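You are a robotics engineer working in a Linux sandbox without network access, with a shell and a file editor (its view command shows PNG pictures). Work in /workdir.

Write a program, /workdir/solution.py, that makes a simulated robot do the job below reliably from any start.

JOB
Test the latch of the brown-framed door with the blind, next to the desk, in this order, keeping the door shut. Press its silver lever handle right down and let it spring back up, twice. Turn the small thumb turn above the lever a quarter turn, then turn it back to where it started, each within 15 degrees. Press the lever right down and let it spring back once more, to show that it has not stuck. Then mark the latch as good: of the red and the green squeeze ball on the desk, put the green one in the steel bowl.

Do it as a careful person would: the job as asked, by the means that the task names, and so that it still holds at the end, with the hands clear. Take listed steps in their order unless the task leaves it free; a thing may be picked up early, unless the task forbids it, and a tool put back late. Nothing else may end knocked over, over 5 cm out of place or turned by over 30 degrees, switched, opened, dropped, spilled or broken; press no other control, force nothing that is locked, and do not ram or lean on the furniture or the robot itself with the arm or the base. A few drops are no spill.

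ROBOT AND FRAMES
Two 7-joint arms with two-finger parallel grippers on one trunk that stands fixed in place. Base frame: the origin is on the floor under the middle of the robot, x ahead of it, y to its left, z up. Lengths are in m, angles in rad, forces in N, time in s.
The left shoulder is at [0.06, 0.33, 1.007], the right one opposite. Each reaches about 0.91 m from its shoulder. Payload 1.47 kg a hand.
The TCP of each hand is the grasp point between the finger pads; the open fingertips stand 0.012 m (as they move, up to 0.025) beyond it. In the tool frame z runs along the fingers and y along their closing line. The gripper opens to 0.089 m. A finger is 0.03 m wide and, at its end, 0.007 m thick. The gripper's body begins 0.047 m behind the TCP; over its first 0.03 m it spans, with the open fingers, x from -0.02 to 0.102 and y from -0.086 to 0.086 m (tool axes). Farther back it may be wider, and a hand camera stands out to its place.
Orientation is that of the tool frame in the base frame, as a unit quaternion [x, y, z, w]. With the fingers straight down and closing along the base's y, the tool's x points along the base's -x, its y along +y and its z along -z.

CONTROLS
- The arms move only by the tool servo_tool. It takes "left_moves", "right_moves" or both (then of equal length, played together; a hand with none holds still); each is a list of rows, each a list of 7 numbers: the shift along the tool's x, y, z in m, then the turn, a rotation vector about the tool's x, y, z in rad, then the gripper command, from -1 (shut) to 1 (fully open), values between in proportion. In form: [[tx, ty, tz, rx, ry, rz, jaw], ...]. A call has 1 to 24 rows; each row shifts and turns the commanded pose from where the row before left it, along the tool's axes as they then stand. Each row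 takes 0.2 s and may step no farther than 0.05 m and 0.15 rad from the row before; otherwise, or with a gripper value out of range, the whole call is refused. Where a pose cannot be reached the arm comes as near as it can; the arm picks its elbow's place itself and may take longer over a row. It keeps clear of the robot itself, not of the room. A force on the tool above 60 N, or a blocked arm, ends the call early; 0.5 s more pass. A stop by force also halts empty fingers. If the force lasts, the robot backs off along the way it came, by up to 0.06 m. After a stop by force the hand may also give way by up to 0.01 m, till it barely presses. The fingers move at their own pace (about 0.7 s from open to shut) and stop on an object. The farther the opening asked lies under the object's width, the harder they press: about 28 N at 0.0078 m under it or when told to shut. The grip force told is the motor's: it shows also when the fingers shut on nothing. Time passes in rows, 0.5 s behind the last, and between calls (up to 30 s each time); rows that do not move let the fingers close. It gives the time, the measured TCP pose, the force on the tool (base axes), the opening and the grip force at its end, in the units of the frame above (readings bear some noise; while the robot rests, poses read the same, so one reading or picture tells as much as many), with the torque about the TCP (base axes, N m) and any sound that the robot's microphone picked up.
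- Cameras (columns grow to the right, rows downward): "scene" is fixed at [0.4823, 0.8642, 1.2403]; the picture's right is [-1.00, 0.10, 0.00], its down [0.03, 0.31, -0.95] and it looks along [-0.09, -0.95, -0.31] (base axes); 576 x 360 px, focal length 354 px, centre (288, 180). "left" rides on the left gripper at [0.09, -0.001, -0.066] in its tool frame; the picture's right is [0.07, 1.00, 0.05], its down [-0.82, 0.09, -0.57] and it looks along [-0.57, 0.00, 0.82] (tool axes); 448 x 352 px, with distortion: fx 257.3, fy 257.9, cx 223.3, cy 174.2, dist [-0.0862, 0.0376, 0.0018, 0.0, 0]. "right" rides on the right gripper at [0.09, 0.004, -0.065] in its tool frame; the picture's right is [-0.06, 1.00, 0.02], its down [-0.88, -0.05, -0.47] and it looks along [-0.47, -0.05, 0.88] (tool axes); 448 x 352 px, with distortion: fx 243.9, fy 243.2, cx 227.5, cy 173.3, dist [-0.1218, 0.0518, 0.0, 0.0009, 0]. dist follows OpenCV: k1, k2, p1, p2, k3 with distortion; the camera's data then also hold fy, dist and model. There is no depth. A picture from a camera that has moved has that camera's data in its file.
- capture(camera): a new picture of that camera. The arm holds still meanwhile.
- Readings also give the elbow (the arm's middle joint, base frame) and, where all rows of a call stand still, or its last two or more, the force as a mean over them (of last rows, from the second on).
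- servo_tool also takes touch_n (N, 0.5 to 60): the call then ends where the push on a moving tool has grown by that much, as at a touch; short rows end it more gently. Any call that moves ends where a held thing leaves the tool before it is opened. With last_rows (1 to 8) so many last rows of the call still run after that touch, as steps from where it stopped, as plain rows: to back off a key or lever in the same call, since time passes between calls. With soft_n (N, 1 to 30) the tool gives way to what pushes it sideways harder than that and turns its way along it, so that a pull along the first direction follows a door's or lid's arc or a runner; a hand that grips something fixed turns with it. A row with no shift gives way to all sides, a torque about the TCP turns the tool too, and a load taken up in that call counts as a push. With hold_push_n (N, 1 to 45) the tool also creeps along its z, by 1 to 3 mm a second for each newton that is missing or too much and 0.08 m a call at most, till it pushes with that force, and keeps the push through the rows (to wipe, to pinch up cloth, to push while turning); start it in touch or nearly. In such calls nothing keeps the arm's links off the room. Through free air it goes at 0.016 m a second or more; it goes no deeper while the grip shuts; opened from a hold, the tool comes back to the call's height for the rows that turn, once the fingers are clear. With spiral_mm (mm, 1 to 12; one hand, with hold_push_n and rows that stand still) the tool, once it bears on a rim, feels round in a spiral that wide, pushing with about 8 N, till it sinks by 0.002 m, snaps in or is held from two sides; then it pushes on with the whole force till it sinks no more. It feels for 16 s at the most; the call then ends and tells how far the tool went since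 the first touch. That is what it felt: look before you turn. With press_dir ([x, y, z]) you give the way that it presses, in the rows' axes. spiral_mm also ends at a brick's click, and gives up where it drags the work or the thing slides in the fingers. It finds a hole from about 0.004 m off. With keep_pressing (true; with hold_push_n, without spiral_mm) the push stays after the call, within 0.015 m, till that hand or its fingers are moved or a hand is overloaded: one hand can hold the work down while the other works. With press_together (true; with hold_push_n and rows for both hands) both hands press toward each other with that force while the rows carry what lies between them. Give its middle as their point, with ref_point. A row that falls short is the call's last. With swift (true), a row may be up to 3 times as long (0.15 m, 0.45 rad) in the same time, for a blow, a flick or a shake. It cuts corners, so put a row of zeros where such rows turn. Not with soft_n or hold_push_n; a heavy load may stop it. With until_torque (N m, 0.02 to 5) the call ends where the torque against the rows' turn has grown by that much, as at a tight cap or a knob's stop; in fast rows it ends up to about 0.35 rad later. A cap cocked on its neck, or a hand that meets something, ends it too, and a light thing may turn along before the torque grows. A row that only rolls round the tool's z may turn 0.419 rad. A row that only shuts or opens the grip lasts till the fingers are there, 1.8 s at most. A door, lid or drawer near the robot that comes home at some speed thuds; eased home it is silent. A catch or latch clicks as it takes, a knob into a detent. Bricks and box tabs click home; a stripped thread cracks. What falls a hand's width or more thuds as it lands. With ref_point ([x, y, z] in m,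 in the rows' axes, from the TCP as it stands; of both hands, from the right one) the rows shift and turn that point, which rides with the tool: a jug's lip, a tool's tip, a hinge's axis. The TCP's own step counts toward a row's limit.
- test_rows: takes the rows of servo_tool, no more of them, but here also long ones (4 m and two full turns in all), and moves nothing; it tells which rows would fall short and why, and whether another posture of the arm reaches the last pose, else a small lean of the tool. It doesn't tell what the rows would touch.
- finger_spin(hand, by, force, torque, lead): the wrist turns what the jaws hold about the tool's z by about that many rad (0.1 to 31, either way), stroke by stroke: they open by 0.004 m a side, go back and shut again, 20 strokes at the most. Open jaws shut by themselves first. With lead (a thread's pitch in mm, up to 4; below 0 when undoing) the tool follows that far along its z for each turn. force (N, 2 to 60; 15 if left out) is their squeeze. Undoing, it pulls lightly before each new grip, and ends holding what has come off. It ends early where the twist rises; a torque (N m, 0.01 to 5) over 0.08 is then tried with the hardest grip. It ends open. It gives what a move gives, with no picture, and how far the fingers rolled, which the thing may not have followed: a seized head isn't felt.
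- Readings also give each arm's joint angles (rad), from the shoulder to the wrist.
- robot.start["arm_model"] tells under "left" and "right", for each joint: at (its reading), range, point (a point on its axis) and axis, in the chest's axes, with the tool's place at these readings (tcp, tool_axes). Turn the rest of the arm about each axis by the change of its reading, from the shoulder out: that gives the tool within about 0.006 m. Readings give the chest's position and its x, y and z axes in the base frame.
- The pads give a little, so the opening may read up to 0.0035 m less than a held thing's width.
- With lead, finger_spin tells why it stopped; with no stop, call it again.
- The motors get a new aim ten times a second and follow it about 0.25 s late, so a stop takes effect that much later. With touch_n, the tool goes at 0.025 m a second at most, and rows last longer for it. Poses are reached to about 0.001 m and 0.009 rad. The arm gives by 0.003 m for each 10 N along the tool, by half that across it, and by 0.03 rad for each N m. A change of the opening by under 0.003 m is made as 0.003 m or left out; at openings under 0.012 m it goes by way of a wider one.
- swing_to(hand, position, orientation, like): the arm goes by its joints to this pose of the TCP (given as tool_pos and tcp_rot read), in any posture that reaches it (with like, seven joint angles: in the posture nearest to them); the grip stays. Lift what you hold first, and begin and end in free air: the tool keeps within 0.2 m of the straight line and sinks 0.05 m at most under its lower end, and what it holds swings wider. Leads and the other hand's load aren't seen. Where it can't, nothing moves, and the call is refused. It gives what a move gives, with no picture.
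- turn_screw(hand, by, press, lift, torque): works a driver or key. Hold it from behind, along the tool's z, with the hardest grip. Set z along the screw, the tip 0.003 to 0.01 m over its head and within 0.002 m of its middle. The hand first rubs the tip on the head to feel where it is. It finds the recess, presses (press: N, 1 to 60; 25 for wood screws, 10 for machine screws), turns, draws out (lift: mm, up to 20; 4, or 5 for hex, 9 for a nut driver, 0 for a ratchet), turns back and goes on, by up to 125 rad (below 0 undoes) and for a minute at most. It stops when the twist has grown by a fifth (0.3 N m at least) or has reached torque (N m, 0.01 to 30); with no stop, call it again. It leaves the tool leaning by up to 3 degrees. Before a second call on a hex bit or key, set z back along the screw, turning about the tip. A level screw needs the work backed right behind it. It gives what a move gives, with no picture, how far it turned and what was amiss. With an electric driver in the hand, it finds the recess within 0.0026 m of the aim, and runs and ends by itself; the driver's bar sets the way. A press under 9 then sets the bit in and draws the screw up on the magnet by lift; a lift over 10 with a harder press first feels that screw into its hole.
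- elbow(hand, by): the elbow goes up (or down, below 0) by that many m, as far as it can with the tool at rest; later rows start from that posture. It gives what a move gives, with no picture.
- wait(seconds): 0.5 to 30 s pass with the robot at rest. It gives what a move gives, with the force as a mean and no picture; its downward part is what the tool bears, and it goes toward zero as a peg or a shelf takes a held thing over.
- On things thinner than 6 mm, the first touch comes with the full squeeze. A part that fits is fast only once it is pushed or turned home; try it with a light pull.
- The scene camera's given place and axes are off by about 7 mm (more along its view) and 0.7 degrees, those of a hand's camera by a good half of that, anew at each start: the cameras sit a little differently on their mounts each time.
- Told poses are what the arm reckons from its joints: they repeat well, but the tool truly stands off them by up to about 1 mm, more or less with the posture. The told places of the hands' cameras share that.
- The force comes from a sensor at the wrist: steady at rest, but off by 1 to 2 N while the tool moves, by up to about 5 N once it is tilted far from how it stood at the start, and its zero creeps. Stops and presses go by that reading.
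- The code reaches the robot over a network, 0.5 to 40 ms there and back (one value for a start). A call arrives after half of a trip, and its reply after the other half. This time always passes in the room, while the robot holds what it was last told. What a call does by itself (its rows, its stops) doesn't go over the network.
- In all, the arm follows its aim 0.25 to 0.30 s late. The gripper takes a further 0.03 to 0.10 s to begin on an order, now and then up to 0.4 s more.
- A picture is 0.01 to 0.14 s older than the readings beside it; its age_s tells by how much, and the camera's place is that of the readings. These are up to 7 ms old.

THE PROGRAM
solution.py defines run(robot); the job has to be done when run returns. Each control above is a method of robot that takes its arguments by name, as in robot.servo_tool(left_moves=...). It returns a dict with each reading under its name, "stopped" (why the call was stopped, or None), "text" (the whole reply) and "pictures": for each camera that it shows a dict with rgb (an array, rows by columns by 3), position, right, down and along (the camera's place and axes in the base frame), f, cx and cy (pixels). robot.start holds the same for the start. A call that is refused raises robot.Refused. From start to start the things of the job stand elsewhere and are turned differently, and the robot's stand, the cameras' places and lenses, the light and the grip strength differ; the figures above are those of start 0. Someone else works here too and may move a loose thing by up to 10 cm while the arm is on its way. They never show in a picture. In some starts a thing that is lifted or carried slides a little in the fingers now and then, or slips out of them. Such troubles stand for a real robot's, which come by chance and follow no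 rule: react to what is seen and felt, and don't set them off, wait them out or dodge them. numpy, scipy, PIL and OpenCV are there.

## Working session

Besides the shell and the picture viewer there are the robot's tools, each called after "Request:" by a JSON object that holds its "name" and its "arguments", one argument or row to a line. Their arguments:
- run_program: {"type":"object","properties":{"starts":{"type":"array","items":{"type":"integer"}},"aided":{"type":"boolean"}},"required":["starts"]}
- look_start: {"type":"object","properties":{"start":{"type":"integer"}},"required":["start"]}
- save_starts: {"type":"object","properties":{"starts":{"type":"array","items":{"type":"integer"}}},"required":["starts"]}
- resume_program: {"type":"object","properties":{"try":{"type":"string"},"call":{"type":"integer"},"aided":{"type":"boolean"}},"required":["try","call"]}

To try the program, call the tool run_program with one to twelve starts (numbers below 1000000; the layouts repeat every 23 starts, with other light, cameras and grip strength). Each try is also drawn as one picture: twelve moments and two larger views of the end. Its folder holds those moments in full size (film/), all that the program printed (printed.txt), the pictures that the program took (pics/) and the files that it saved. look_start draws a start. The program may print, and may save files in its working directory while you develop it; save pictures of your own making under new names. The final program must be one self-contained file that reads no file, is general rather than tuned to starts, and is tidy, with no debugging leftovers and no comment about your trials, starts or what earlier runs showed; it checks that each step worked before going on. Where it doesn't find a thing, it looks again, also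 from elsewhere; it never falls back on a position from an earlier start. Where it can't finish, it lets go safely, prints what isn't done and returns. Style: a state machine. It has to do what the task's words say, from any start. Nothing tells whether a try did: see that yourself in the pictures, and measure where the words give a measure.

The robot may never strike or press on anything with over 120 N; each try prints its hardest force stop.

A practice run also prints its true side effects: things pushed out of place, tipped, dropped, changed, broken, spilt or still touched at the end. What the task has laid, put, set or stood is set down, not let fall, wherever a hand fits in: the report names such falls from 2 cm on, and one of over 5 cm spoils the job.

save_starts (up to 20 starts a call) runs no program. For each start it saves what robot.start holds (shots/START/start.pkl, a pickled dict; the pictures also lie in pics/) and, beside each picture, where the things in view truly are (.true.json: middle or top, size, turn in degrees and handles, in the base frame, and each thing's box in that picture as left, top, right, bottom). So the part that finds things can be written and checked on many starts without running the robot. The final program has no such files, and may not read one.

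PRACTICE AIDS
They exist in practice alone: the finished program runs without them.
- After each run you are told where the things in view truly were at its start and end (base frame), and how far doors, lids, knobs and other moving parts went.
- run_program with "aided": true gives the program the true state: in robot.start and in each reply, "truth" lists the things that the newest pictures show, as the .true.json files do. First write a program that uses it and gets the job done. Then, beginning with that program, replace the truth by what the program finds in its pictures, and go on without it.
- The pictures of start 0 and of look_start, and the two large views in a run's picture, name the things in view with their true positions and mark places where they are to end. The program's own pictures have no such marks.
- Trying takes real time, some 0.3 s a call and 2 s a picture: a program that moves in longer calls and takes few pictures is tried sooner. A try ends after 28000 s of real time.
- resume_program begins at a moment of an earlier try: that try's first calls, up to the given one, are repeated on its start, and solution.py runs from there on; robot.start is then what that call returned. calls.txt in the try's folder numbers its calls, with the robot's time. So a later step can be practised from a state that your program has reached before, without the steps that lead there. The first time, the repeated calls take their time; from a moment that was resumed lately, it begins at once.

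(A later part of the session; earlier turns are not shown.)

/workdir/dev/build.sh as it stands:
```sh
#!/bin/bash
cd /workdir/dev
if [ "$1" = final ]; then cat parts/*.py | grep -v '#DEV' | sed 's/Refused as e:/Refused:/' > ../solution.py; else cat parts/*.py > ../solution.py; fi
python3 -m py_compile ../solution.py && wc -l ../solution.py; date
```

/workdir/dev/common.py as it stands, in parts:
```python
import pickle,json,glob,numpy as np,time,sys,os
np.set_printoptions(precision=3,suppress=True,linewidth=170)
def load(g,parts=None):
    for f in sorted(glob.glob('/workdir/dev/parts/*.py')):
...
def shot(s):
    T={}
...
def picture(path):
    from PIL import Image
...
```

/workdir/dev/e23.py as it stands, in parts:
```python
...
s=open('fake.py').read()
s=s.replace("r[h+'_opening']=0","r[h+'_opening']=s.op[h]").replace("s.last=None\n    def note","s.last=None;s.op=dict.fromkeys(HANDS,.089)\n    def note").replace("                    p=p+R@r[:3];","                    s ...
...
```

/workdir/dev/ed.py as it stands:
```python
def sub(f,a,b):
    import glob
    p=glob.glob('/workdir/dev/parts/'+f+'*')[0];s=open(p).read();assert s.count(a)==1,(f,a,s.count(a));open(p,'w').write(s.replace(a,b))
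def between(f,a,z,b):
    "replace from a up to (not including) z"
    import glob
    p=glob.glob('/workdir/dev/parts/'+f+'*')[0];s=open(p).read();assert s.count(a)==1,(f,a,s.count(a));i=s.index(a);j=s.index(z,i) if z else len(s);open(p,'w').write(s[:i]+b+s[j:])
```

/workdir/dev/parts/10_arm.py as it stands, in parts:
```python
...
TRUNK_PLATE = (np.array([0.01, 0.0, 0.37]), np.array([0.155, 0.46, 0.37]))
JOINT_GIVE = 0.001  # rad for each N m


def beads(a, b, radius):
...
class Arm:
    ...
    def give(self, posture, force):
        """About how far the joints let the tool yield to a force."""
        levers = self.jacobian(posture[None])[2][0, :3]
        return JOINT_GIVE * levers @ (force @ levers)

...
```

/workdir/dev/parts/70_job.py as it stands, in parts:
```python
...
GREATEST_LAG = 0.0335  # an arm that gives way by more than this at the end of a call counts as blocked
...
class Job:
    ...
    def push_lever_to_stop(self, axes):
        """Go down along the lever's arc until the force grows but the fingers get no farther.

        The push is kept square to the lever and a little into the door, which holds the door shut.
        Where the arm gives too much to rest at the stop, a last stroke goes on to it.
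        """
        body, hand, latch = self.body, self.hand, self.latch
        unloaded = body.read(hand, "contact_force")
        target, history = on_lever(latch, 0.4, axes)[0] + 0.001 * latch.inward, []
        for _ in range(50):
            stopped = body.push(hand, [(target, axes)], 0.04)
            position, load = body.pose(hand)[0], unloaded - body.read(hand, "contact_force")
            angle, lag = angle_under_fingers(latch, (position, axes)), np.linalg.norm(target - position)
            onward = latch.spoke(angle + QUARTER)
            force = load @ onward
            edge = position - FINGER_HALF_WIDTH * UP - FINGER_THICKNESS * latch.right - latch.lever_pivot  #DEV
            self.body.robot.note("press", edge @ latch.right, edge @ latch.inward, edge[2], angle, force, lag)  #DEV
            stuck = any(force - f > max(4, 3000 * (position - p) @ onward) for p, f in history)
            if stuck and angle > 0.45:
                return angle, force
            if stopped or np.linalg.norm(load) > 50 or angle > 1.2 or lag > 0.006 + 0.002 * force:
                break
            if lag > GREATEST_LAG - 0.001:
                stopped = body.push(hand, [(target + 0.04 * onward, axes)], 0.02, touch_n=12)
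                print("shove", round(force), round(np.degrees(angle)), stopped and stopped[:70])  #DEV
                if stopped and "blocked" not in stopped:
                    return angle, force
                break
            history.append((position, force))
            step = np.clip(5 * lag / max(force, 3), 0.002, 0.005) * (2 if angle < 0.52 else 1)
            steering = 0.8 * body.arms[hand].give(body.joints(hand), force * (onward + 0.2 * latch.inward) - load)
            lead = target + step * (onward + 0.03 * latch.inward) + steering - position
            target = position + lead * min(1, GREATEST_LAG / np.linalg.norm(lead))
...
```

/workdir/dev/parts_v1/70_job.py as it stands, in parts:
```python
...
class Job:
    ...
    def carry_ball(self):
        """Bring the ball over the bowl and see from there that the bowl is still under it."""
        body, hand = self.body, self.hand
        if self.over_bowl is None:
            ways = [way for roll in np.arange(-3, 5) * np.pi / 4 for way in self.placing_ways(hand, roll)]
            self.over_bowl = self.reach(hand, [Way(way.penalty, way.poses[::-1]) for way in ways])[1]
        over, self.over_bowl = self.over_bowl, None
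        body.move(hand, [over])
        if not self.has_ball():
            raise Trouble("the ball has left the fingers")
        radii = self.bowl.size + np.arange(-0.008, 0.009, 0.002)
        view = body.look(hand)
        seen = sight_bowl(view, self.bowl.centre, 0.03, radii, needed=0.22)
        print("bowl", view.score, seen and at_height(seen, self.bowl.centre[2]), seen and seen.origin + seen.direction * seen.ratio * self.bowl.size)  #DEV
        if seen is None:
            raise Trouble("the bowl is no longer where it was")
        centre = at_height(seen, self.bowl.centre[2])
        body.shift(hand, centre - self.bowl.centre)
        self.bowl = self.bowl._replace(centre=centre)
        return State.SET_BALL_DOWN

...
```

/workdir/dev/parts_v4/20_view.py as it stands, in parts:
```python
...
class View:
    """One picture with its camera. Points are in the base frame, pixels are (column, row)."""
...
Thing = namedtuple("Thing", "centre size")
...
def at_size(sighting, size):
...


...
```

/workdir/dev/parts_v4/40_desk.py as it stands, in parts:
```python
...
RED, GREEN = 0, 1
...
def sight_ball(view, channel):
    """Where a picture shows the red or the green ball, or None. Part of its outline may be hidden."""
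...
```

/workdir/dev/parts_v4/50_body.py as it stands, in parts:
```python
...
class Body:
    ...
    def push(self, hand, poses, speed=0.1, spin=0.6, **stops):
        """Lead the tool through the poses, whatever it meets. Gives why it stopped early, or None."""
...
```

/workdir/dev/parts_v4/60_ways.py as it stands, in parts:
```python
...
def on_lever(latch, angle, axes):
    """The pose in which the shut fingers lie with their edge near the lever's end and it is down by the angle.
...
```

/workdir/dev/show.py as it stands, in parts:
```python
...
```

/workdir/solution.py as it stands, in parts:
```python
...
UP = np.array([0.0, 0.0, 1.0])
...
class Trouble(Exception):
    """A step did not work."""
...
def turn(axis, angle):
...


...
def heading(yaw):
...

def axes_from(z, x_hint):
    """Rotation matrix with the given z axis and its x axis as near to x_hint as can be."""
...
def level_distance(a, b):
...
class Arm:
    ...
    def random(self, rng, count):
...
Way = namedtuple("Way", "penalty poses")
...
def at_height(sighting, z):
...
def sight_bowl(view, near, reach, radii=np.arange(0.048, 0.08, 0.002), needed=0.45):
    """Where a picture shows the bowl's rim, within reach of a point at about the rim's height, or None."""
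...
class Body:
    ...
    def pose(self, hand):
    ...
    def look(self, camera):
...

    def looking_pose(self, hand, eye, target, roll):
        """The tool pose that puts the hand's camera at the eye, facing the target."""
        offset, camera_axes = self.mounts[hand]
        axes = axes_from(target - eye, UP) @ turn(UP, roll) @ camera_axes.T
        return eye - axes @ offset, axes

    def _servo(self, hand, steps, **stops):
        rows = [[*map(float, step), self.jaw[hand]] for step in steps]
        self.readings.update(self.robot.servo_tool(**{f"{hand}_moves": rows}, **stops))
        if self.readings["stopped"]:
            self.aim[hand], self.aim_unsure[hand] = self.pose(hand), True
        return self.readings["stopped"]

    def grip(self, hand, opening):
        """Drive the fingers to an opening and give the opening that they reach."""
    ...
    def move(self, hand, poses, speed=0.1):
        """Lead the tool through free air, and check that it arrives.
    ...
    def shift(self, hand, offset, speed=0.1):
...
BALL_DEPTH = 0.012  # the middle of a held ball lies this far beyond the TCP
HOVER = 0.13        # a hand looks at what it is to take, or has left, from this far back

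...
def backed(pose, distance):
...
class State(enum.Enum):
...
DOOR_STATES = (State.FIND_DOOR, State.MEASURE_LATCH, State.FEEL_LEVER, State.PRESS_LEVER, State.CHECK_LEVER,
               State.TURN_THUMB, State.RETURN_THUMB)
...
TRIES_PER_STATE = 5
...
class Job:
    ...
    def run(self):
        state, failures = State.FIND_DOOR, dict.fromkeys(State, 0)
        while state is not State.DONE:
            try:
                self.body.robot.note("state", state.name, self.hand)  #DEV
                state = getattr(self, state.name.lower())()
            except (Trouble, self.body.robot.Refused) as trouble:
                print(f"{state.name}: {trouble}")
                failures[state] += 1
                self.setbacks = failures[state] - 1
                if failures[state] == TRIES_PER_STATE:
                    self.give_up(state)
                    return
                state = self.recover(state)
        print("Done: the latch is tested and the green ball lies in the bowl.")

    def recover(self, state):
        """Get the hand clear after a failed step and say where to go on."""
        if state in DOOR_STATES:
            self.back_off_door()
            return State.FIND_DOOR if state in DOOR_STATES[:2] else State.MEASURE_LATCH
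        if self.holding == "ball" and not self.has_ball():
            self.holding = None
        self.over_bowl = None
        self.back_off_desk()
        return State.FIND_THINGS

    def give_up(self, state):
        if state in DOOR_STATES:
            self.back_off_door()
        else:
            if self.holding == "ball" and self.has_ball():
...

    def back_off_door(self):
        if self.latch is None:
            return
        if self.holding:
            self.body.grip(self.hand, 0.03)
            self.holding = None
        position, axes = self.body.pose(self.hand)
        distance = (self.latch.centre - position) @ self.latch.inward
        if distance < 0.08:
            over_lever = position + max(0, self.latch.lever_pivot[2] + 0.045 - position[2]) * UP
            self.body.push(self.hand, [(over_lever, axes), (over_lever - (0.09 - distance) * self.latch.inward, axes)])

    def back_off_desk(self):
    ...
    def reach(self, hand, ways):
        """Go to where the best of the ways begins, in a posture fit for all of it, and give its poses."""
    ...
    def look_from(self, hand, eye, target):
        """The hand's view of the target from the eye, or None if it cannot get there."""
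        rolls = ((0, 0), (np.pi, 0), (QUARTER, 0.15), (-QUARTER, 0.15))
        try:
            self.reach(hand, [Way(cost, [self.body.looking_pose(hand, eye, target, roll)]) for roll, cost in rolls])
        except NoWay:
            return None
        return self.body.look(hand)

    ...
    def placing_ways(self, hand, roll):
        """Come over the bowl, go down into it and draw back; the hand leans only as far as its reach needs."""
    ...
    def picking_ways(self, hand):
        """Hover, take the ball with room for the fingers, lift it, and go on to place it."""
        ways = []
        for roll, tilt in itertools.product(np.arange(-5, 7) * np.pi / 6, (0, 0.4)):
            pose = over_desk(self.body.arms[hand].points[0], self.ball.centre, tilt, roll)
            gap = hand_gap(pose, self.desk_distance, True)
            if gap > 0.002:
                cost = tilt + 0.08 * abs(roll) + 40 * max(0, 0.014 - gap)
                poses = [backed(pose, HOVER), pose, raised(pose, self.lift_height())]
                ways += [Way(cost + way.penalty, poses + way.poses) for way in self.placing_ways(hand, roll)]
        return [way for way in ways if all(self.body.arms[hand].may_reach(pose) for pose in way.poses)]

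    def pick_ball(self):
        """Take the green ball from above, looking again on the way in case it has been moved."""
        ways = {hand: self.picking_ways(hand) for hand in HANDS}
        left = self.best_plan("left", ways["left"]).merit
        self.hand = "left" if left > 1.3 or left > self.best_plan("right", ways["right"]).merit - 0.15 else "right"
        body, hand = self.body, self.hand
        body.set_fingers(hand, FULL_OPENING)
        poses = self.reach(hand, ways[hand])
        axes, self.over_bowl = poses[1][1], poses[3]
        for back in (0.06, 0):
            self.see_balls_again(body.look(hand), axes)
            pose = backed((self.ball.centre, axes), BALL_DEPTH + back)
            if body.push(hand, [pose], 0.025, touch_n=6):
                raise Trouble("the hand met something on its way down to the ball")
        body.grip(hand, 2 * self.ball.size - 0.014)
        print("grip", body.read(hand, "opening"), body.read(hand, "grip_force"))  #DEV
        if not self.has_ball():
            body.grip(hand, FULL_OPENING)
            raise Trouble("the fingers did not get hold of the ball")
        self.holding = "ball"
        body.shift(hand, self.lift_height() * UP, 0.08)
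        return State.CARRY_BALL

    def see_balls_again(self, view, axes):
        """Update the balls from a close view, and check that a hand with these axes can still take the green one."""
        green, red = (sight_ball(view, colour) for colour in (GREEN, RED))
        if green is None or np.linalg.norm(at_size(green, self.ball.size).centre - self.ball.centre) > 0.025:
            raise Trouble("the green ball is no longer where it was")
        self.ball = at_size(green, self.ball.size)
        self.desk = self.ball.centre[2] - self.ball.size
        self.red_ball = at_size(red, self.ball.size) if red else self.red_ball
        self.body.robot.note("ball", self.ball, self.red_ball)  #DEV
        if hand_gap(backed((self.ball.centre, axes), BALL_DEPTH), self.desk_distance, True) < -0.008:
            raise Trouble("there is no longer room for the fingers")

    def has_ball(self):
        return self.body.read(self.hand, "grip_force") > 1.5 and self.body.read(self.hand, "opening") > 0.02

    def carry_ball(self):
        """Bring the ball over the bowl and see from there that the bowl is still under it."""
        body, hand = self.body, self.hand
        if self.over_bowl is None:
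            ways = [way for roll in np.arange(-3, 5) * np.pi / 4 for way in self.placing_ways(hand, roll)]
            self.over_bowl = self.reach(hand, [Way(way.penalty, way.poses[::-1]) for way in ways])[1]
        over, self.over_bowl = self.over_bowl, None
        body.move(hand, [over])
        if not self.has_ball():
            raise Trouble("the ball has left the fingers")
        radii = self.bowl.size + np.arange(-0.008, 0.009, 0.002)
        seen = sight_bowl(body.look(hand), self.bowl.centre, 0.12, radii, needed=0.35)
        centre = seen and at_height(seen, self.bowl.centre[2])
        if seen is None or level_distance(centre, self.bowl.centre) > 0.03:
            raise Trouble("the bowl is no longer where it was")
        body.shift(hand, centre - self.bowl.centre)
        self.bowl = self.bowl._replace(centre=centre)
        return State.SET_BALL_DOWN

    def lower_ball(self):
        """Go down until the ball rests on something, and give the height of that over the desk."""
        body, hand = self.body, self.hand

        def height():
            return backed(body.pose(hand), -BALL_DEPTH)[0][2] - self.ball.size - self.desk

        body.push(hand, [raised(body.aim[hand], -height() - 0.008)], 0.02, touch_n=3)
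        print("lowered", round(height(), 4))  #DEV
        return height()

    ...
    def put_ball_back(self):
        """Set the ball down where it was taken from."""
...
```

```bash
cd /workdir/dev; cat > e3.py <<'E'
from ed import *
sub('10','''        """About how far the joints let the tool yield to a force."""''','''        """About how far the tool yields to a force."""''')
sub('10',"return JOINT_GIVE * levers @ (force @ levers)","return JOINT_GIVE * levers @ (force @ levers) + HAND_GIVE * force")
sub('10',"JOINT_GIVE = 0.001  # rad for each N m\n","JOINT_GIVE = 0.001  # rad for each N m\nHAND_GIVE = 0.0001  # m for each N\n")
sub('70','''        target, history = on_lever(latch, 0.4, axes)[0] + 0.001 * latch.inward, []
''','''        target, history, heard = on_lever(latch, 0.4, axes)[0] + 0.001 * latch.inward, [], False
''')
sub('70','''            if stuck and angle > 0.45:
                return angle, force
''','''            heard |= "thud" in body.readings["text"]
            strained = lag > GREATEST_LAG - 0.001
            if angle > 0.45 and (stuck or heard and strained):
                return angle, force
''')
sub('70','''            if lag > GREATEST_LAG - 0.001:
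                stopped = body.push(hand, [(target + 0.04 * onward, axes)], 0.02, touch_n=12)
''','''            if strained:
                stopped = body.push(hand, [(target + 0.04 * onward + 0.01 * latch.inward, axes)], 0.02, touch_n=12)
''')
E
python3 e3.py; ./build.sh; python3 show.py ../runs/024_start23 155 166 | cut -c1-220
```

```text
1561 ../solution.py
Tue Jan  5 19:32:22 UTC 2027
155 servo_tool left 4 t 206.5 [0.408 0.203 0.788] F [-0.1 -0.2  0.8] q [ 0.48  0.04 -0.13  2.61  0.01  0.5   2.6 ] left joints allow a turn about the tool's z of: [5.585, -0.349]
156 servo_tool left 5 t 208.1 [0.408 0.203 0.861] F [ 0.1 -0.2  0.2] q [ 0.47 -0.17 -0.12  2.56 -0.03  0.75  2.63] left joints allow a turn about the tool's z of: [6.283, -0.349]
  -- state ['CARRY_BALL', 'left']
157 servo_tool left 11 t 210.8 [0.616 0.22  0.852] F [ 0.1 -0.1 -0.3] q [ 0.39  0.46 -0.22  1.79  0.12  0.91  2.53] left joints allow a turn about the tool's z of: [6.283, -1.047]
158 capture {'camera': 'left'}
159 servo_tool left 1 t 211.7 [0.619 0.216 0.852] F [-0.1  0.3 -0.1] q [ 0.39  0.47 -0.22  1.77  0.13  0.92  2.54] left joints allow a turn about the tool's z of: [6.283, -1.047]
  -- state ['SET_BALL_DOWN', 'left']
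160 servo_tool left 19 t 216.0 [0.619 0.215 0.789] F [ 0.1 -0.1  1.8] q [ 0.38  0.57 -0.21  1.8   0.16  0.78  2.52] left joints allow a turn about the tool's z of: [6.283, -1.047] | stopped in row 19 (left hand): the for
161 servo_tool left 4 t 217.5 [0.62  0.215 0.788] F [-0.1 -0.1  0. ] q [ 0.38  0.57 -0.21  1.81  0.16  0.78  2.52] left joints allow a turn about the tool's z of: [6.283, -1.047]
162 servo_tool left 2 t 218.5 [0.62  0.216 0.797] F [0.1 0.  0. ] q [ 0.39  0.56 -0.21  1.8   0.16  0.8   2.52] left joints allow a turn about the tool's z of: [6.283, -1.047]
163 servo_tool left 4 t 219.8 [0.62  0.216 0.797] F [0.  0.1 0. ] q [ 0.39  0.56 -0.21  1.8   0.16  0.8   2.52] left joints allow a turn about the tool's z of: [6.283, -1.047]
164 servo_tool left 12 t 222.8 [0.619 0.216 0.932] F [ 0.1  0.  -0.3] q [ 0.41  0.37 -0.25  1.67  0.1   1.11  2.56] left joints allow a turn about the tool's z of: [6.283, -0.524]
  -- state ['CHECK_BALL', 'left']
165 servo_tool left 4 t 224.6 [0.619 0.216 0.931] F [ 0.  -0.1 -0.1] q [ 0.41  0.37 -0.25  1.67  0.1   1.11  2.56] left joints allow a turn about the tool's z of: [6.283, -0.524]
166 capture {'camera': 'left'}
```

View /workdir/runs/024_start23/film.png

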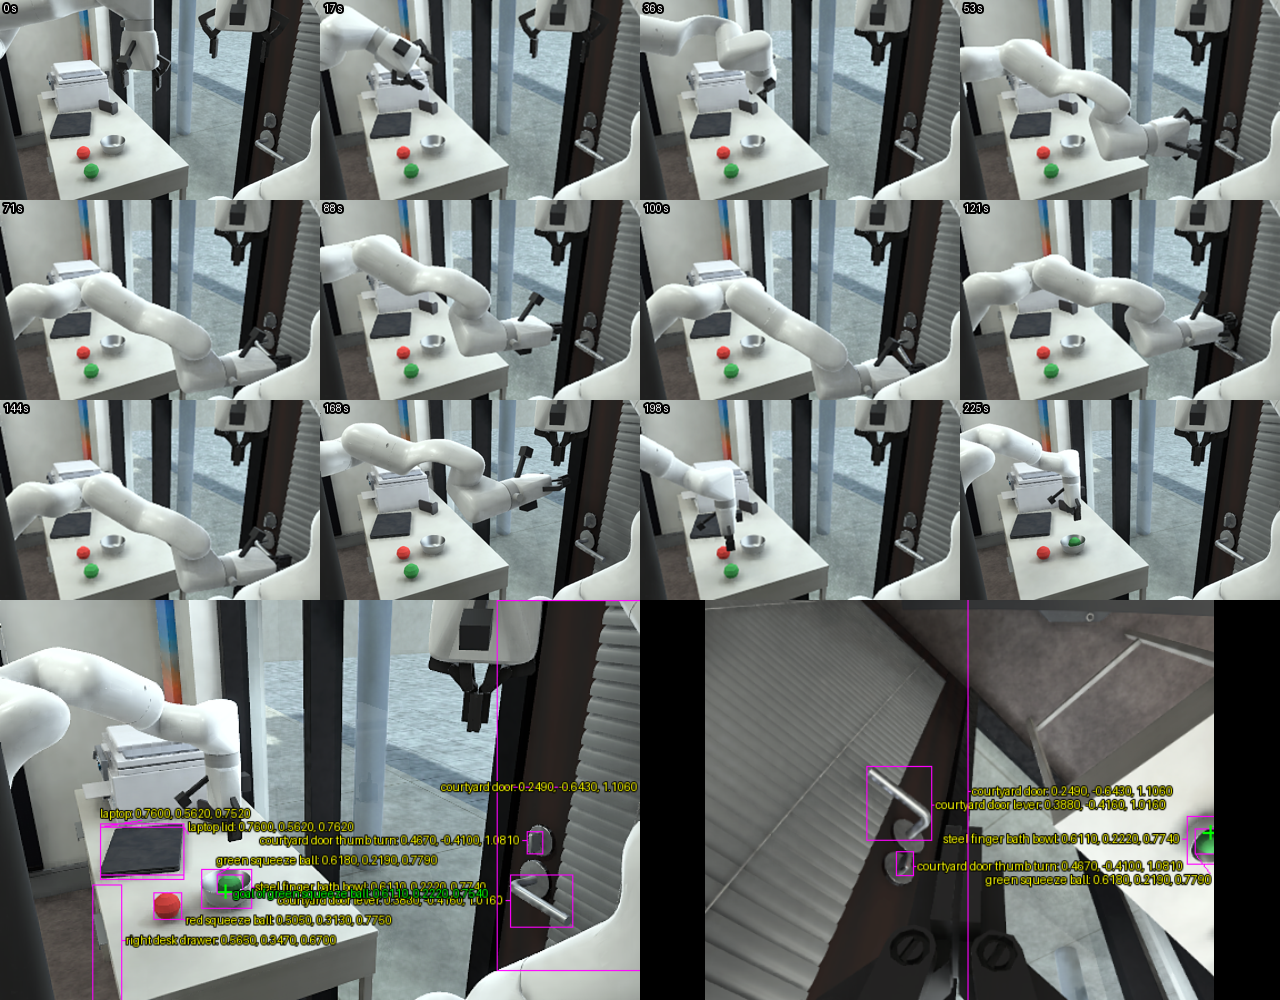

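```bash
cd /workdir/dev; export OMP_NUM_THREADS=1 OPENBLAS_NUM_THREADS=1; ls ../runs/024_start23/pics | tail -8; cat > t29.py <<'E'
from common import *
load(globals())
for d in sorted(glob.glob('../runs/0[12]*/log.pkl')):
    log=pickle.load(open(d,'rb'))
    if not isinstance(log,list) or not isinstance(log[0],tuple) or log[0][0]!='start': continue
    c=0;state='';prev=log[0][2];ncap=0;ball=None
    pics=sorted(p for p in glob.glob(d[:-7]+'pics/*.png') if '/000_' not in p)
    for n,k,o in log[1:]:
        if n=='note':
            if k['what']=='state': state=k['a'][0]
            if k['what']=='ball': ball=Thing(*k['a'][0])
            continue
        c+=1
        if n=='capture':
            if state=='CARRY_BALL' and ball:
                h=k['camera'];v=View(picture(pics[ncap]));s=sight_ball(v,GREEN);R=Rotation.from_quat(prev[h+'_tcp_rot']).as_matrix()
                print(d[8:20],pics[ncap][-13:],s and (1e3*(at_size(s,ball.size).centre-prev[h+'_tool_pos'])@R).round(1),'r %.4f'%ball.size)
            ncap+=1
        elif 't' in o: prev=o
E
python3 t29.py
```

```text
179_left.json
179_left.png
181_left.json
181_left.png
187_left.json
187_left.png
196_left.json
196_left.png
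012_start1/l /158_left.png [-2.7 -1.5 15.6] r 0.0288
012_start11/ /164_left.png [-4.7  1.7 17.9] r 0.0285
012_start19/ /171_left.png [-3.   2.2 16.5] r 0.0309
014_start11/ /172_left.png [-4.5  1.7 18.2] r 0.0285
014_start25/ 188_right.png [-2.9  6.6 18.8] r 0.0317
014_start27/ /137_left.png [-2.4  2.6 16.5] r 0.0326
014_start36/ /182_left.png [-2.2  2.3 18.4] r 0.0331
018_start1/l /153_left.png [-2.8 -1.9 16.1] r 0.0290
018_start16/ /165_left.png [-6.5  1.  20.5] r 0.0283
018_start27/ /139_left.png [-2.3  3.2 18.9] r 0.0322
018_start36/ /247_left.png [-1.2  2.1 17.1] r 0.0332
018_start39/ /182_left.png [-3.2  1.4 17.2] r 0.0288
019_start36/ /147_left.png [-3.   2.4 16.8] r 0.0332
019_start39/ /199_left.png [-3.   1.1 16.8] r 0.0287
019_start48/ /168_left.png [-3.2 -4.9 17.9] r 0.0317
019_start62/ /180_left.png [-4.  -2.3 17.4] r 0.0285
023_start23/ /179_left.png [-4.5  5.2 19.2] r 0.0295
023_start26/ /184_left.png [-1.4 -1.1 15.2] r 0.0298
023_start28/ /179_left.png [ 0.1 -1.7 18.1] r 0.0313
023_start29/ /169_left.png [-0.1  5.2 14. ] r 0.0328
023_start36/ /169_left.png [-1.4  2.3 17.6] r 0.0332
023_start39/ /206_left.png [-4.5  0.7 17. ] r 0.0287
024_start23/ /187_left.png [-4.5  5.3 19.5] r 0.0296
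024_start30/ 200_right.png [-3.9  8.6 17.2] r 0.0323
024_start31/ /193_left.png [-3.5  1.3 18. ] r 0.0315
024_start36/ /188_left.png [-1.9  2.2 16.9] r 0.0332
```

```bash
cd /workdir/dev; cat > e4.py <<'E'
from ed import *
sub('70','''                raise Trouble("the hand met something on its way down to the ball")
''','''                raise Trouble("the hand met something on its way down to the ball")
        self.see_ball_in_hand(body.look(hand), 0.02)
''')
sub('70','''        self.ball = at_size(green, self.ball.size)
        self.desk = self.ball.centre[2] - self.ball.size
''','''        self.ball = at_size(green, self.ball.size)
        rise = self.ball.centre[2] - self.ball.size - self.desk
        self.desk, self.bowl = self.desk + rise, Thing(self.bowl.centre + rise * UP, self.bowl.size)
''')
sub('70','''    def has_ball(self):''','''    def see_ball_in_hand(self, view, tolerance):
        """Check that the green ball is between the fingers, and give its place as this camera sees it."""
        seen, expected = sight_ball(view, GREEN), backed(self.body.pose(self.hand), -BALL_DEPTH)[0]
        if seen is None or np.linalg.norm(at_size(seen, self.ball.size).centre - expected) > tolerance:
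            raise Trouble("the green ball is not between the fingers")
        return seen.origin + seen.direction * np.linalg.norm(expected - seen.origin)

    def has_ball(self):''')
between('70','''        if not self.has_ball():
            raise Trouble("the ball has left the fingers")''','''        self.bowl = self.bowl._replace(centre=centre)''','''        view = body.look(hand)
        held = self.see_ball_in_hand(view, 0.03)
        seen = sight_bowl(view, self.bowl.centre, 0.12, self.bowl.size + np.arange(-0.008, 0.009, 0.002), needed=0.35)
        centre = seen and at_height(seen, self.bowl.centre[2])
        if seen is None or level_distance(centre, self.bowl.centre) > 0.03:
            raise Trouble("the bowl is no longer where it was")
        body.shift(hand, (centre - held) * [1, 1, 0])
''')
sub('70',"self.bowl = self.bowl._replace(centre=centre)","self.bowl = Thing(centre, self.bowl.size)")
E
python3 e4.py; ./build.sh; cat > fault.py <<'E'
_Job=Job
class Job(_Job):
    def __init__(s,robot):
        super().__init__(robot)
        s.frng=np.random.default_rng(int(abs(robot.start['pictures']['left']['f']*1000+robot.start['left_tool_pos'][0]*1e5)))
        s.faults=list(s.frng.permutation(FAULTS))[:NF];print('FAULTS',s.faults)
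    def off(s,lo,hi): return heading(s.frng.uniform(0,6.28))*s.frng.uniform(lo,hi)
    def take(s,f):
        if f in s.faults: s.faults.remove(f);print('INJECT',f);return True
    def measure_latch(s):
        s.steps_left=[];return State.FIND_THINGS
    def find_things(s):
        r=super().find_things()
        if r is State.PICK_BALL:
            if s.take('ball'): s.ball=s.ball._replace(centre=s.ball.centre+s.off(.015,.1));print(s.ball)
            elif 'slip' not in s.faults and 'slip2' not in s.faults and s.take('bowl'):
                for _ in range(50):
                    c=s.bowl.centre+s.off(.02,.1)
                    if level_distance(c,s.ball.centre)>.11: break
                s.bowl=s.bowl._replace(centre=c);print(s.bowl)
        return r
    def carry_ball(s):
        b,h=s.body,s.hand
        if s.over_bowl is not None:
            for f,part in (('slip',0),('slip2',.5)):
                if s.take(f):
                    b.shift(h,part*(s.over_bowl[0]-b.aim[h][0]));b.grip(h,2*s.ball.size+.004);b.grip(h,2*s.ball.size-.014);break
        return super().carry_ball()
E
(echo "FAULTS=['ball','bowl','slip','slip2'];NF=2"; cat fault.py) >> ../solution.py
```

```text
1569 ../solution.py
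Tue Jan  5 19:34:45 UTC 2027
```

Request:
{"name": "run_program", "arguments": {
  "starts": [0,2,3,7,9,12]
}}

```text
start 0: the program ran to its end; ended at 101 s after 82 calls; force stops 0; side effects: none; picture: runs/025_start0/film.png
truly, at the start (base frame, m): courtyard door lever middle [0.388, -0.416, 1.016], turned to -0.0 degrees (shut 0.0, open 40.0); courtyard door thumb turn middle [0.467, -0.41, 1.081], turned to -0.0 degrees (shut 0.0, open 90.0); green squeeze ball middle [0.402, 0.205, 0.775]; steel finger bath bowl middle [0.607, 0.221, 0.774], turned 76.0 degrees; courtyard door middle [0.249, -0.643, 1.106], turned to 0.0 degrees (shut 0.0, open 80.0)
truly, at the end (base frame, m): courtyard door lever middle [0.388, -0.416, 1.016], turned to -0.0 degrees (shut 0.0, open 40.0); courtyard door thumb turn middle [0.467, -0.41, 1.081], turned to -0.0 degrees (shut 0.0, open 90.0); green squeeze ball middle [0.607, 0.221, 0.779]; steel finger bath bowl middle [0.607, 0.221, 0.774], turned 76.0 degrees; red squeeze ball middle [0.505, 0.313, 0.775]; right desk drawer middle [0.565, 0.347, 0.67], slid to 0.0 (shut 0.0, open 0.314); courtyard door middle [0.249, -0.643, 1.106], turned to 0.0 degrees (shut 0.0, open 80.0); laptop lid middle [0.76, 0.562, 0.762], turned to -0.0 degrees (shut 0.0, open 115.0); laptop middle [0.76, 0.562, 0.752], turned -148.0 degrees
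truly, parts that move: courtyard door lever turns from 0 (shut) to 40 (open) degrees: -0 at the start, -0 to -0 on the way, -0 at the end; courtyard door thumb turn turns from 0 (shut) to 90 (open) degrees: -0 at the start, -0 to -0 on the way, -0 at the end; courtyard door turns from 0 (shut) to 80 (open) degrees: 0 at the start, 0 to 0 on the way, 0 at the end; right desk drawer slides from 0 (shut) to 314 (open) mm: 0 at the start, 0 to 0 on the way, 0 at the end; laptop lid turns from 0 (shut) to 115 (open) degrees: -0 at the start, -0 to -0 on the way, -0 at the end
FAULTS [np.str_('slip'), np.str_('bowl')]
rough Thing(centre=array([ 0.43822272, -0.42358763,  1.08017706]), size=np.float64(0.0677472266237435)) -44.25
Green ball at [0.398 0.206 0.765], bowl's rim at [0.612 0.223 0.791].
grip 0.046 2.9
INJECT slip
CARRY_BALL: the green ball is not between the fingers
Green ball at [0.398 0.208 0.766], bowl's rim at [0.612 0.223 0.791].
INJECT bowl
Thing(centre=array([0.59331834, 0.23492413, 0.79065839]), size=np.float64(0.05920075433741437))
grip 0.0452 3.3
lowered 0.0014
The ball lies 0 mm from the middle of the bowl.
Done: the latch is tested and the green ball lies in the bowl.

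start 2: the program ran to its end; ended at 199 s after 144 calls; force stops 0; side effects: none; picture: runs/025_start2/film.png
truly, at the start (base frame, m): courtyard door lever middle [0.377, -0.595, 1.117], turned to -0.0 degrees (shut 0.0, open 40.0); courtyard door thumb turn middle [0.466, -0.593, 1.189], turned to -0.0 degrees (shut 0.0, open 90.0); green squeeze ball middle [0.431, 0.098, 0.851]; steel finger bath bowl middle [0.808, -0.06, 0.846], turned -124.0 degrees
truly, at the end (base frame, m): green squeeze ball middle [0.813, -0.061, 0.855]; steel finger bath bowl middle [0.808, -0.06, 0.846], turned -124.0 degrees; red squeeze ball middle [0.553, 0.213, 0.851]; laptop lid middle [0.883, 0.51, 0.836], turned to -0.0 degrees (shut 0.0, open 115.0)
truly, parts that move: courtyard door lever turns from 0 (shut) to 40 (open) degrees: -0 at the start, -0 to -0 on the way, -0 at the end; courtyard door thumb turn turns from 0 (shut) to 90 (open) degrees: -0 at the start, -0 to -0 on the way, -0 at the end; right desk drawer slides from 0 (shut) to 351 (open) mm: 0 at the start, 0 to 0 on the way, 0 at the end; laptop lid turns from 0 (shut) to 115 (open) degrees: -0 at the start, -0 to -0 on the way, -0 at the end
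FAULTS [np.str_('slip'), np.str_('ball')]
rough Thing(centre=array([ 0.43717479, -0.60289931,  1.19204033]), size=np.float64(0.0743299396782068)) -46.75
Green ball at [0.433 0.1   0.855], bowl's rim at [ 0.813 -0.055  0.875].
INJECT ball
Thing(centre=array([0.40029698, 0.01555859, 0.85481824]), size=np.float64(0.03211126409283843))
PICK_BALL: the green ball is no longer where it was
Green ball at [0.434 0.098 0.854], bowl's rim at [ 0.814 -0.056  0.874].
grip 0.0522 3.5
INJECT slip
CARRY_BALL: the green ball is not between the fingers
Green ball at [0.431 0.102 0.86 ], bowl's rim at [ 0.806 -0.055  0.878].
grip 0.0504 3.9
lowered 0.0023
The ball lies 2 mm from the middle of the bowl.
Done: the latch is tested and the green ball lies in the bowl.

start 3: the program ran to its end; ended at 132 s after 108 calls; force stops 0; side effects: none; picture: runs/025_start3/film.png
truly, at the start (base frame, m): courtyard door lever middle [0.386, -0.321, 0.939], turned to -0.0 degrees (shut 0.0, open 40.0); courtyard door thumb turn middle [0.465, -0.309, 1.0], turned to -0.0 degrees (shut 0.0, open 90.0); green squeeze ball middle [0.345, 0.305, 0.716]; steel finger bath bowl middle [0.448, 0.251, 0.711], turned -112.0 degrees; courtyard door middle [0.268, -0.562, 1.023], turned to 0.0 degrees (shut 0.0, open 80.0)
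truly, at the end (base frame, m): courtyard door lever middle [0.386, -0.321, 0.939], turned to -0.0 degrees (shut 0.0, open 40.0); courtyard door thumb turn middle [0.465, -0.309, 1.0], turned to -0.0 degrees (shut 0.0, open 90.0); green squeeze ball middle [0.448, 0.247, 0.72]; steel finger bath bowl middle [0.448, 0.251, 0.711], turned -112.0 degrees; courtyard door middle [0.268, -0.562, 1.023], turned to 0.0 degrees (shut 0.0, open 80.0); red squeeze ball middle [0.439, 0.423, 0.716]; right desk drawer middle [0.496, 0.463, 0.616], slid to -0.0 (shut 0.0, open 0.317)
truly, parts that move: courtyard door lever turns from 0 (shut) to 40 (open) degrees: -0 at the start, -0 to -0 on the way, -0 at the end; courtyard door thumb turn turns from 0 (shut) to 90 (open) degrees: -0 at the start, -0 to -0 on the way, -0 at the end; courtyard door turns from 0 (shut) to 80 (open) degrees: 0 at the start, 0 to 0 on the way, 0 at the end; right desk drawer slides from 0 (shut) to 317 (open) mm: -0 at the start, -0 to -0 on the way, -0 at the end; laptop lid turns from 0 (shut) to 115 (open) degrees: -0 at the start, -0 to -0 on the way, -0 at the end
FAULTS [np.str_('ball'), np.str_('bowl')]
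rough Thing(centre=array([ 0.4375658 , -0.31457989,  1.00314135]), size=np.float64(0.061011870118176256)) -38.75
Green ball at [0.341 0.309 0.729], bowl's rim at [0.44  0.257 0.745].
INJECT ball
Thing(centre=array([0.31608375, 0.21214575, 0.72858617]), size=np.float64(0.02846227629715852))
PICK_BALL: the green ball is no longer where it was
Green ball at [0.341 0.309 0.729], bowl's rim at [0.44  0.257 0.745].
INJECT bowl
Thing(centre=array([0.46129321, 0.32076988, 0.74544313]), size=np.float64(0.0551168562346949))
grip 0.0432 4.2
CARRY_BALL: the bowl is no longer where it was
Green ball at [0.34  0.306 0.717], bowl's rim at [0.444 0.258 0.744].
lowered 0.0002
The ball lies 8 mm from the middle of the bowl.
Done: the latch is tested and the green ball lies in the bowl.

start 7: the program ran to its end; ended at 363 s after 279 calls; force stops 0; side effects: none; picture: runs/025_start7/film.png
truly, at the start (base frame, m): courtyard door lever middle [0.567, -0.694, 1.102], turned to -0.0 degrees (shut 0.0, open 40.0); courtyard door thumb turn middle [0.653, -0.68, 1.172], turned to -0.0 degrees (shut 0.0, open 90.0); green squeeze ball middle [0.523, -0.012, 0.841]; steel finger bath bowl middle [0.734, -0.065, 0.835], turned -31.0 degrees
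truly, at the end (base frame, m): courtyard door lever middle [0.567, -0.694, 1.102], turned to -0.0 degrees (shut 0.0, open 40.0); courtyard door thumb turn middle [0.653, -0.68, 1.172], turned to -0.0 degrees (shut 0.0, open 90.0); green squeeze ball middle [0.531, -0.021, 0.841]; steel finger bath bowl middle [0.734, -0.065, 0.835], turned -31.0 degrees; red squeeze ball middle [0.625, 0.117, 0.841]; right desk drawer middle [0.688, 0.16, 0.726], slid to 0.0 (shut 0.0, open 0.346); courtyard door middle [0.437, -0.956, 1.199], turned to 0.0 degrees (shut 0.0, open 80.0)
truly, parts that move: courtyard door lever turns from 0 (shut) to 40 (open) degrees: -0 at the start, -0 to -0 on the way, -0 at the end; courtyard door thumb turn turns from 0 (shut) to 90 (open) degrees: -0 at the start, -0 to -0 on the way, -0 at the end; right desk drawer slides from 0 (shut) to 346 (open) mm: 0 at the start, 0 to 0 on the way, 0 at the end; courtyard door turns from 0 (shut) to 80 (open) degrees: 0 at the start, 0 to 0 on the way, 0 at the end
FAULTS [np.str_('slip'), np.str_('bowl')]
rough Thing(centre=array([ 0.62957412, -0.70653197,  1.17787498]), size=np.float64(0.07095745309483777)) -38.25
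Green ball at [ 0.521 -0.014  0.847], bowl's rim at [ 0.734 -0.07   0.858].
grip 0.0485 3.9
INJECT slip
CARRY_BALL: the green ball is not between the fingers
Green ball at [ 0.519 -0.013  0.847], bowl's rim at [ 0.734 -0.07   0.858].
INJECT bowl
Thing(centre=array([ 0.64694491, -0.0830518 ,  0.85770564]), size=np.float64(0.0625276054795244))
grip 0.0485 4.2
CARRY_BALL: the bowl is no longer where it was
FIND_THINGS: the green ball and the bowl were not both found
FIND_THINGS: the green ball and the bowl were not both found
FIND_THINGS: the green ball and the bowl were not both found
FIND_THINGS: the green ball and the bowl were not both found
FIND_THINGS: the green ball and the bowl were not both found
lowered -0.0035
Not done: putting the green ball in the bowl.

start 9: the program ran to its end; ended at 159 s after 114 calls; force stops 0; side effects: none; picture: runs/025_start9/film.png
truly, at the start (base frame, m): courtyard door lever middle [0.439, -0.474, 1.179], turned to -0.0 degrees (shut 0.0, open 40.0); courtyard door thumb turn middle [0.53, -0.464, 1.255], turned to -0.0 degrees (shut 0.0, open 90.0); green squeeze ball middle [0.435, 0.238, 0.896]; steel finger bath bowl middle [0.678, 0.008, 0.894], turned -42.0 degrees; red squeeze ball middle [0.55, 0.366, 0.896]
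truly, at the end (base frame, m): courtyard door lever middle [0.439, -0.474, 1.179], turned to -0.0 degrees (shut 0.0, open 40.0); courtyard door thumb turn middle [0.53, -0.464, 1.255], turned to -0.0 degrees (shut 0.0, open 90.0); green squeeze ball middle [0.686, 0.003, 0.901]; steel finger bath bowl middle [0.678, 0.008, 0.894], turned -42.0 degrees; red squeeze ball middle [0.55, 0.366, 0.896]
truly, parts that move: courtyard door lever turns from 0 (shut) to 40 (open) degrees: -0 at the start, -0 to -0 on the way, -0 at the end; courtyard door thumb turn turns from 0 (shut) to 90 (open) degrees: -0 at the start, -0 to -0 on the way, -0 at the end; right desk drawer slides from 0 (shut) to 360 (open) mm: 0 at the start, 0 to 0 on the way, 0 at the end
FAULTS [np.str_('ball'), np.str_('slip2')]
rough Thing(centre=array([ 0.49990533, -0.46409236,  1.2547243 ]), size=np.float64(0.07784737312805676)) -42.25
Green ball at [0.438 0.238 0.892], bowl's rim at [0.676 0.014 0.925].
INJECT ball
Thing(centre=array([0.3702515 , 0.17087719, 0.89211662]), size=np.float64(0.03266255579898869))
PICK_BALL: the green ball is no longer where it was
Green ball at [0.438 0.236 0.887], bowl's rim at [0.68  0.006 0.918].
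grip 0.0539 3.3
INJECT slip2
CARRY_BALL: the green ball is not between the fingers
Green ball at [0.558 0.121 0.896], bowl's rim at [0.678 0.012 0.924].
grip 0.0524 3.7
lowered 0.0028
The ball lies 10 mm from the middle of the bowl.
Done: the latch is tested and the green ball lies in the bowl.

start 12: the program ran to its end; ended at 158 s after 127 calls; force stops 0; side effects: none; picture: runs/025_start12/film.png
truly, at the start (base frame, m): courtyard door lever middle [0.375, -0.482, 1.193], turned to -0.0 degrees (shut 0.0, open 40.0); courtyard door thumb turn middle [0.466, -0.476, 1.269], turned to -0.0 degrees (shut 0.0, open 90.0); green squeeze ball middle [0.398, 0.23, 0.909]; steel finger bath bowl middle [0.665, 0.182, 0.906], turned 168.0 degrees; red squeeze ball middle [0.517, 0.354, 0.909]
truly, at the end (base frame, m): courtyard door lever middle [0.375, -0.482, 1.193], turned to -0.0 degrees (shut 0.0, open 40.0); courtyard door thumb turn middle [0.466, -0.476, 1.269], turned to -0.0 degrees (shut 0.0, open 90.0); green squeeze ball middle [0.644, 0.188, 0.914]; steel finger bath bowl middle [0.665, 0.182, 0.906], turned 168.0 degrees; red squeeze ball middle [0.517, 0.354, 0.909]; right desk drawer middle [0.586, 0.392, 0.786], slid to -0.0 (shut 0.0, open 0.36)
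truly, parts that move: courtyard door lever turns from 0 (shut) to 40 (open) degrees: -0 at the start, -0 to -0 on the way, -0 at the end; courtyard door thumb turn turns from 0 (shut) to 90 (open) degrees: -0 at the start, -0 to -0 on the way, -0 at the end; right desk drawer slides from 0 (shut) to 360 (open) mm: -0 at the start, -0 to -0 on the way, -0 at the end
FAULTS [np.str_('ball'), np.str_('bowl')]
rough Thing(centre=array([ 0.42458069, -0.48270569,  1.27071154]), size=np.float64(0.07835571035372278)) -44.5
Green ball at [0.397 0.233 0.909], bowl's rim at [0.666 0.185 0.934].
INJECT ball
Thing(centre=array([0.46073529, 0.25800509, 0.90859604]), size=np.float64(0.03308701610381055))
PICK_BALL: the green ball is no longer where it was
Green ball at [0.401 0.235 0.905], bowl's rim at [0.67  0.188 0.933].
INJECT bowl
Thing(centre=array([0.62085339, 0.24146978, 0.93345582]), size=np.float64(0.06881106303640876))
grip 0.054 3.3
CARRY_BALL: the bowl is no longer where it was
Green ball at [0.4   0.234 0.912], bowl's rim at [0.673 0.175 0.922].
lowered 0.0051
The ball lies 22 mm from the middle of the bowl.
Done: the latch is tested and the green ball lies in the bowl.
```

```bash
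cd /workdir/dev; cat mont.py; ls ../runs/025_start7/pics/*.png | xargs -n1 basename | tr '\n' ' '
```

```text
import sys,numpy as np,cv2
def mont(files,out,cols=4,scale=1,crop=None,labels=None):
    ims=[]
    for i,f in enumerate(files):
        im=cv2.imread(f) if isinstance(f,str) else f
        if crop: im=im[crop[1]:crop[3],crop[0]:crop[2]]
        im=cv2.resize(im,None,fx=scale,fy=scale,interpolation=cv2.INTER_CUBIC if scale>1 else cv2.INTER_AREA)
        lab=labels[i] if labels else (f[-30:] if isinstance(f,str) else str(i))
        cv2.putText(im,lab,(3,12),0,0.4,(0,255,255),1)
        ims.append(im)
    h=max(i.shape[0] for i in ims);w=max(i.shape[1] for i in ims)
    rows=(len(ims)+cols-1)//cols
    M=np.zeros((rows*h,cols*w,3),np.uint8)
    for i,im in enumerate(ims): M[i//cols*h:i//cols*h+im.shape[0],i%cols*w:i%cols*w+im.shape[1]]=im
    cv2.imwrite(out,M)
if __name__=='__main__':
    mont(sys.argv[4:],sys.argv[1],int(sys.argv[2]),float(sys.argv[3]))
000_left.png 000_right.png 000_scene.png 012_left.png 021_left.png 022_scene.png 032_left.png 038_left.png 048_right.png 051_right.png 053_right.png 062_right.png 064_scene.png 071_left.png 080_left.png 099_left.png 101_left.png 104_left.png 108_left.png 111_scene.png 120_left.png 125_left.png 130_left.png 137_left.png 143_left.png 149_left.png 150_scene.png 157_left.png 167_left.png 173_left.png 180_left.png 186_left.png 192_left.png 193_scene.png 197_left.png 202_left.png 209_left.png 213_left.png 219_left.png 224_left.png 225_scene.png 230_left.png 238_left.png 244_left.png 253_left.png 259_left.png 265_left.png 266_scene.png 271_left.png 279_left.png 284_left.png 292_left.png 299_left.png 304_left.png 
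```

```bash
cd /workdir/runs/025_start7/pics; python3 /workdir/dev/mont.py /tmp/m.png 4 0.62 108_left.png 111_scene.png 120_left.png 125_left.png 130_left.png 137_left.png 143_left.png 149_left.png
```

```text
(no output)
```

View /tmp/m.png

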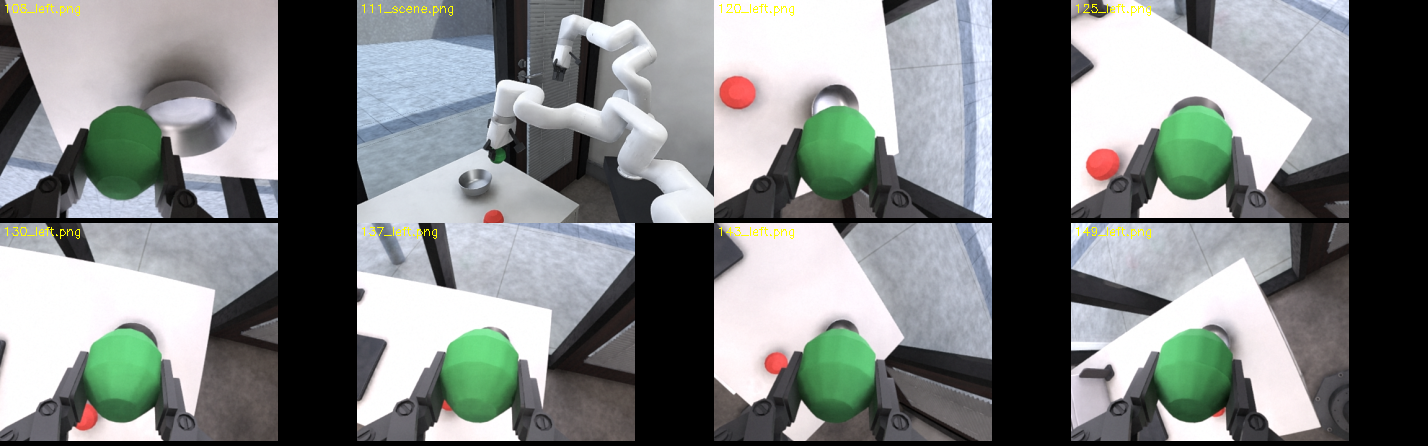

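```bash
cd /workdir/dev; cat > e5.py <<'E'
from ed import *
between('50','    def looking_pose','    def _servo','''    def looking_pose(self, hand, eye, target, roll, dip):
        """The tool pose that puts the hand's camera at the eye, with the target by dip over the picture's middle."""
        offset, camera_axes = self.mounts[hand]
        axes = axes_from(target - eye, UP) @ turn(UP, roll) @ turn([0, 1, 0], -dip) @ camera_axes.T
        return eye - axes @ offset, axes

''')
sub('70','''        try:
            self.reach(hand, [Way(cost, [self.body.looking_pose(hand, eye, target, roll)]) for roll, cost in rolls])
''','''        dip = 0.3 if self.holding else 0  # a held ball hides the middle of the picture
        ways = [Way(cost, [self.body.looking_pose(hand, eye, target, roll, dip)]) for roll, cost in rolls]
        try:
            self.reach(hand, ways)
''')
between('70','    def carry_ball','    def lower_ball','''    def carry_ball(self):
        """Bring the ball over the bowl and see from there where the bowl is; follow it if it has been moved."""
        body, hand = self.body, self.hand
        radii = self.bowl.size + np.arange(-0.008, 0.009, 0.002)
        for _ in range(3):
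            if self.over_bowl is None:
                ways = [way for roll in ROLLS for way in self.placing_ways(hand, roll)]
                self.over_bowl = self.reach(hand, [Way(way.penalty, way.poses[::-1]) for way in ways])[1]
            over, self.over_bowl = self.over_bowl, None
            body.move(hand, [over])
            view = body.look(hand)
            held = self.see_ball_in_hand(view, 0.03)
            seen = sight_bowl(view, self.bowl.centre, 0.12, radii, needed=0.35)
            if seen is None:
                break
            last, self.bowl = self.bowl, Thing(at_height(seen, self.bowl.centre[2]), self.bowl.size)
            if level_distance(last.centre, self.bowl.centre) < 0.03:
                body.shift(hand, (self.bowl.centre - held) * [1, 1, 0])
                return State.SET_BALL_DOWN
        raise Trouble("the bowl is no longer where it was")

''')
sub('70',"itertools.product(np.arange(-5, 7) * np.pi / 6, (0, 0.4))","itertools.product(ROLLS, (0, 0.4))")
sub('60',"HOVER = 0.13 ","ROLLS = np.arange(-5, 7) * np.pi / 6\nHOVER = 0.13 ")
between('70','    def recover','    def back_off_door','''    def recover(self, state):
        """Get the hand clear after a failed step and say where to go on. After a second failure, start empty-handed."""
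        if state in DOOR_STATES:
            self.back_off_door()
            return State.FIND_DOOR if state in DOOR_STATES[:2] else State.MEASURE_LATCH
        if self.holding and not self.has_ball():
            self.holding = None
        self.over_bowl = None
        self.back_off_desk()
        if self.holding and self.setbacks:
            self.put_ball_back()
            self.back_off_desk()
        return State.FIND_THINGS

''')
between('70','''                if failures[state] == TRIES_PER_STATE:''','''        print("Done: the''','''                state = self.recover(state)
                if TRIES_PER_STATE in failures.values():
                    undone = [name for name, _ in self.steps_left] + ["putting the green ball in the bowl"]
                    print("Not done: " + "; ".join(undone) + ".")
                    return
''')
E
python3 e5.py; ./build.sh; sed -i "s/elif 'slip' not in s.faults and 'slip2' not in s.faults and s.take('bowl'):/elif 'slip' not in s.faults and 'slip2' not in s.faults and s.take('bowl'):/; s/s.off(.02,.1)/s.off(.05,.1)/" fault.py; cat >> fault.py <<'E'
    def set_ball_down(s):
        if s.take('lost'): raise Trouble('lost')
        if s.take('dropin'):
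            b,h=s.body,s.hand;b.grip(h,2*s.ball.size+.004);b.grip(h,2*s.ball.size-.014)
        return super().set_ball_down()
E
(echo "FAULTS=['bowl','lost','lost','dropin'];NF=3"; cat fault.py) >> ../solution.py
```

```text
1568 ../solution.py
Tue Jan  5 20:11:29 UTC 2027
```

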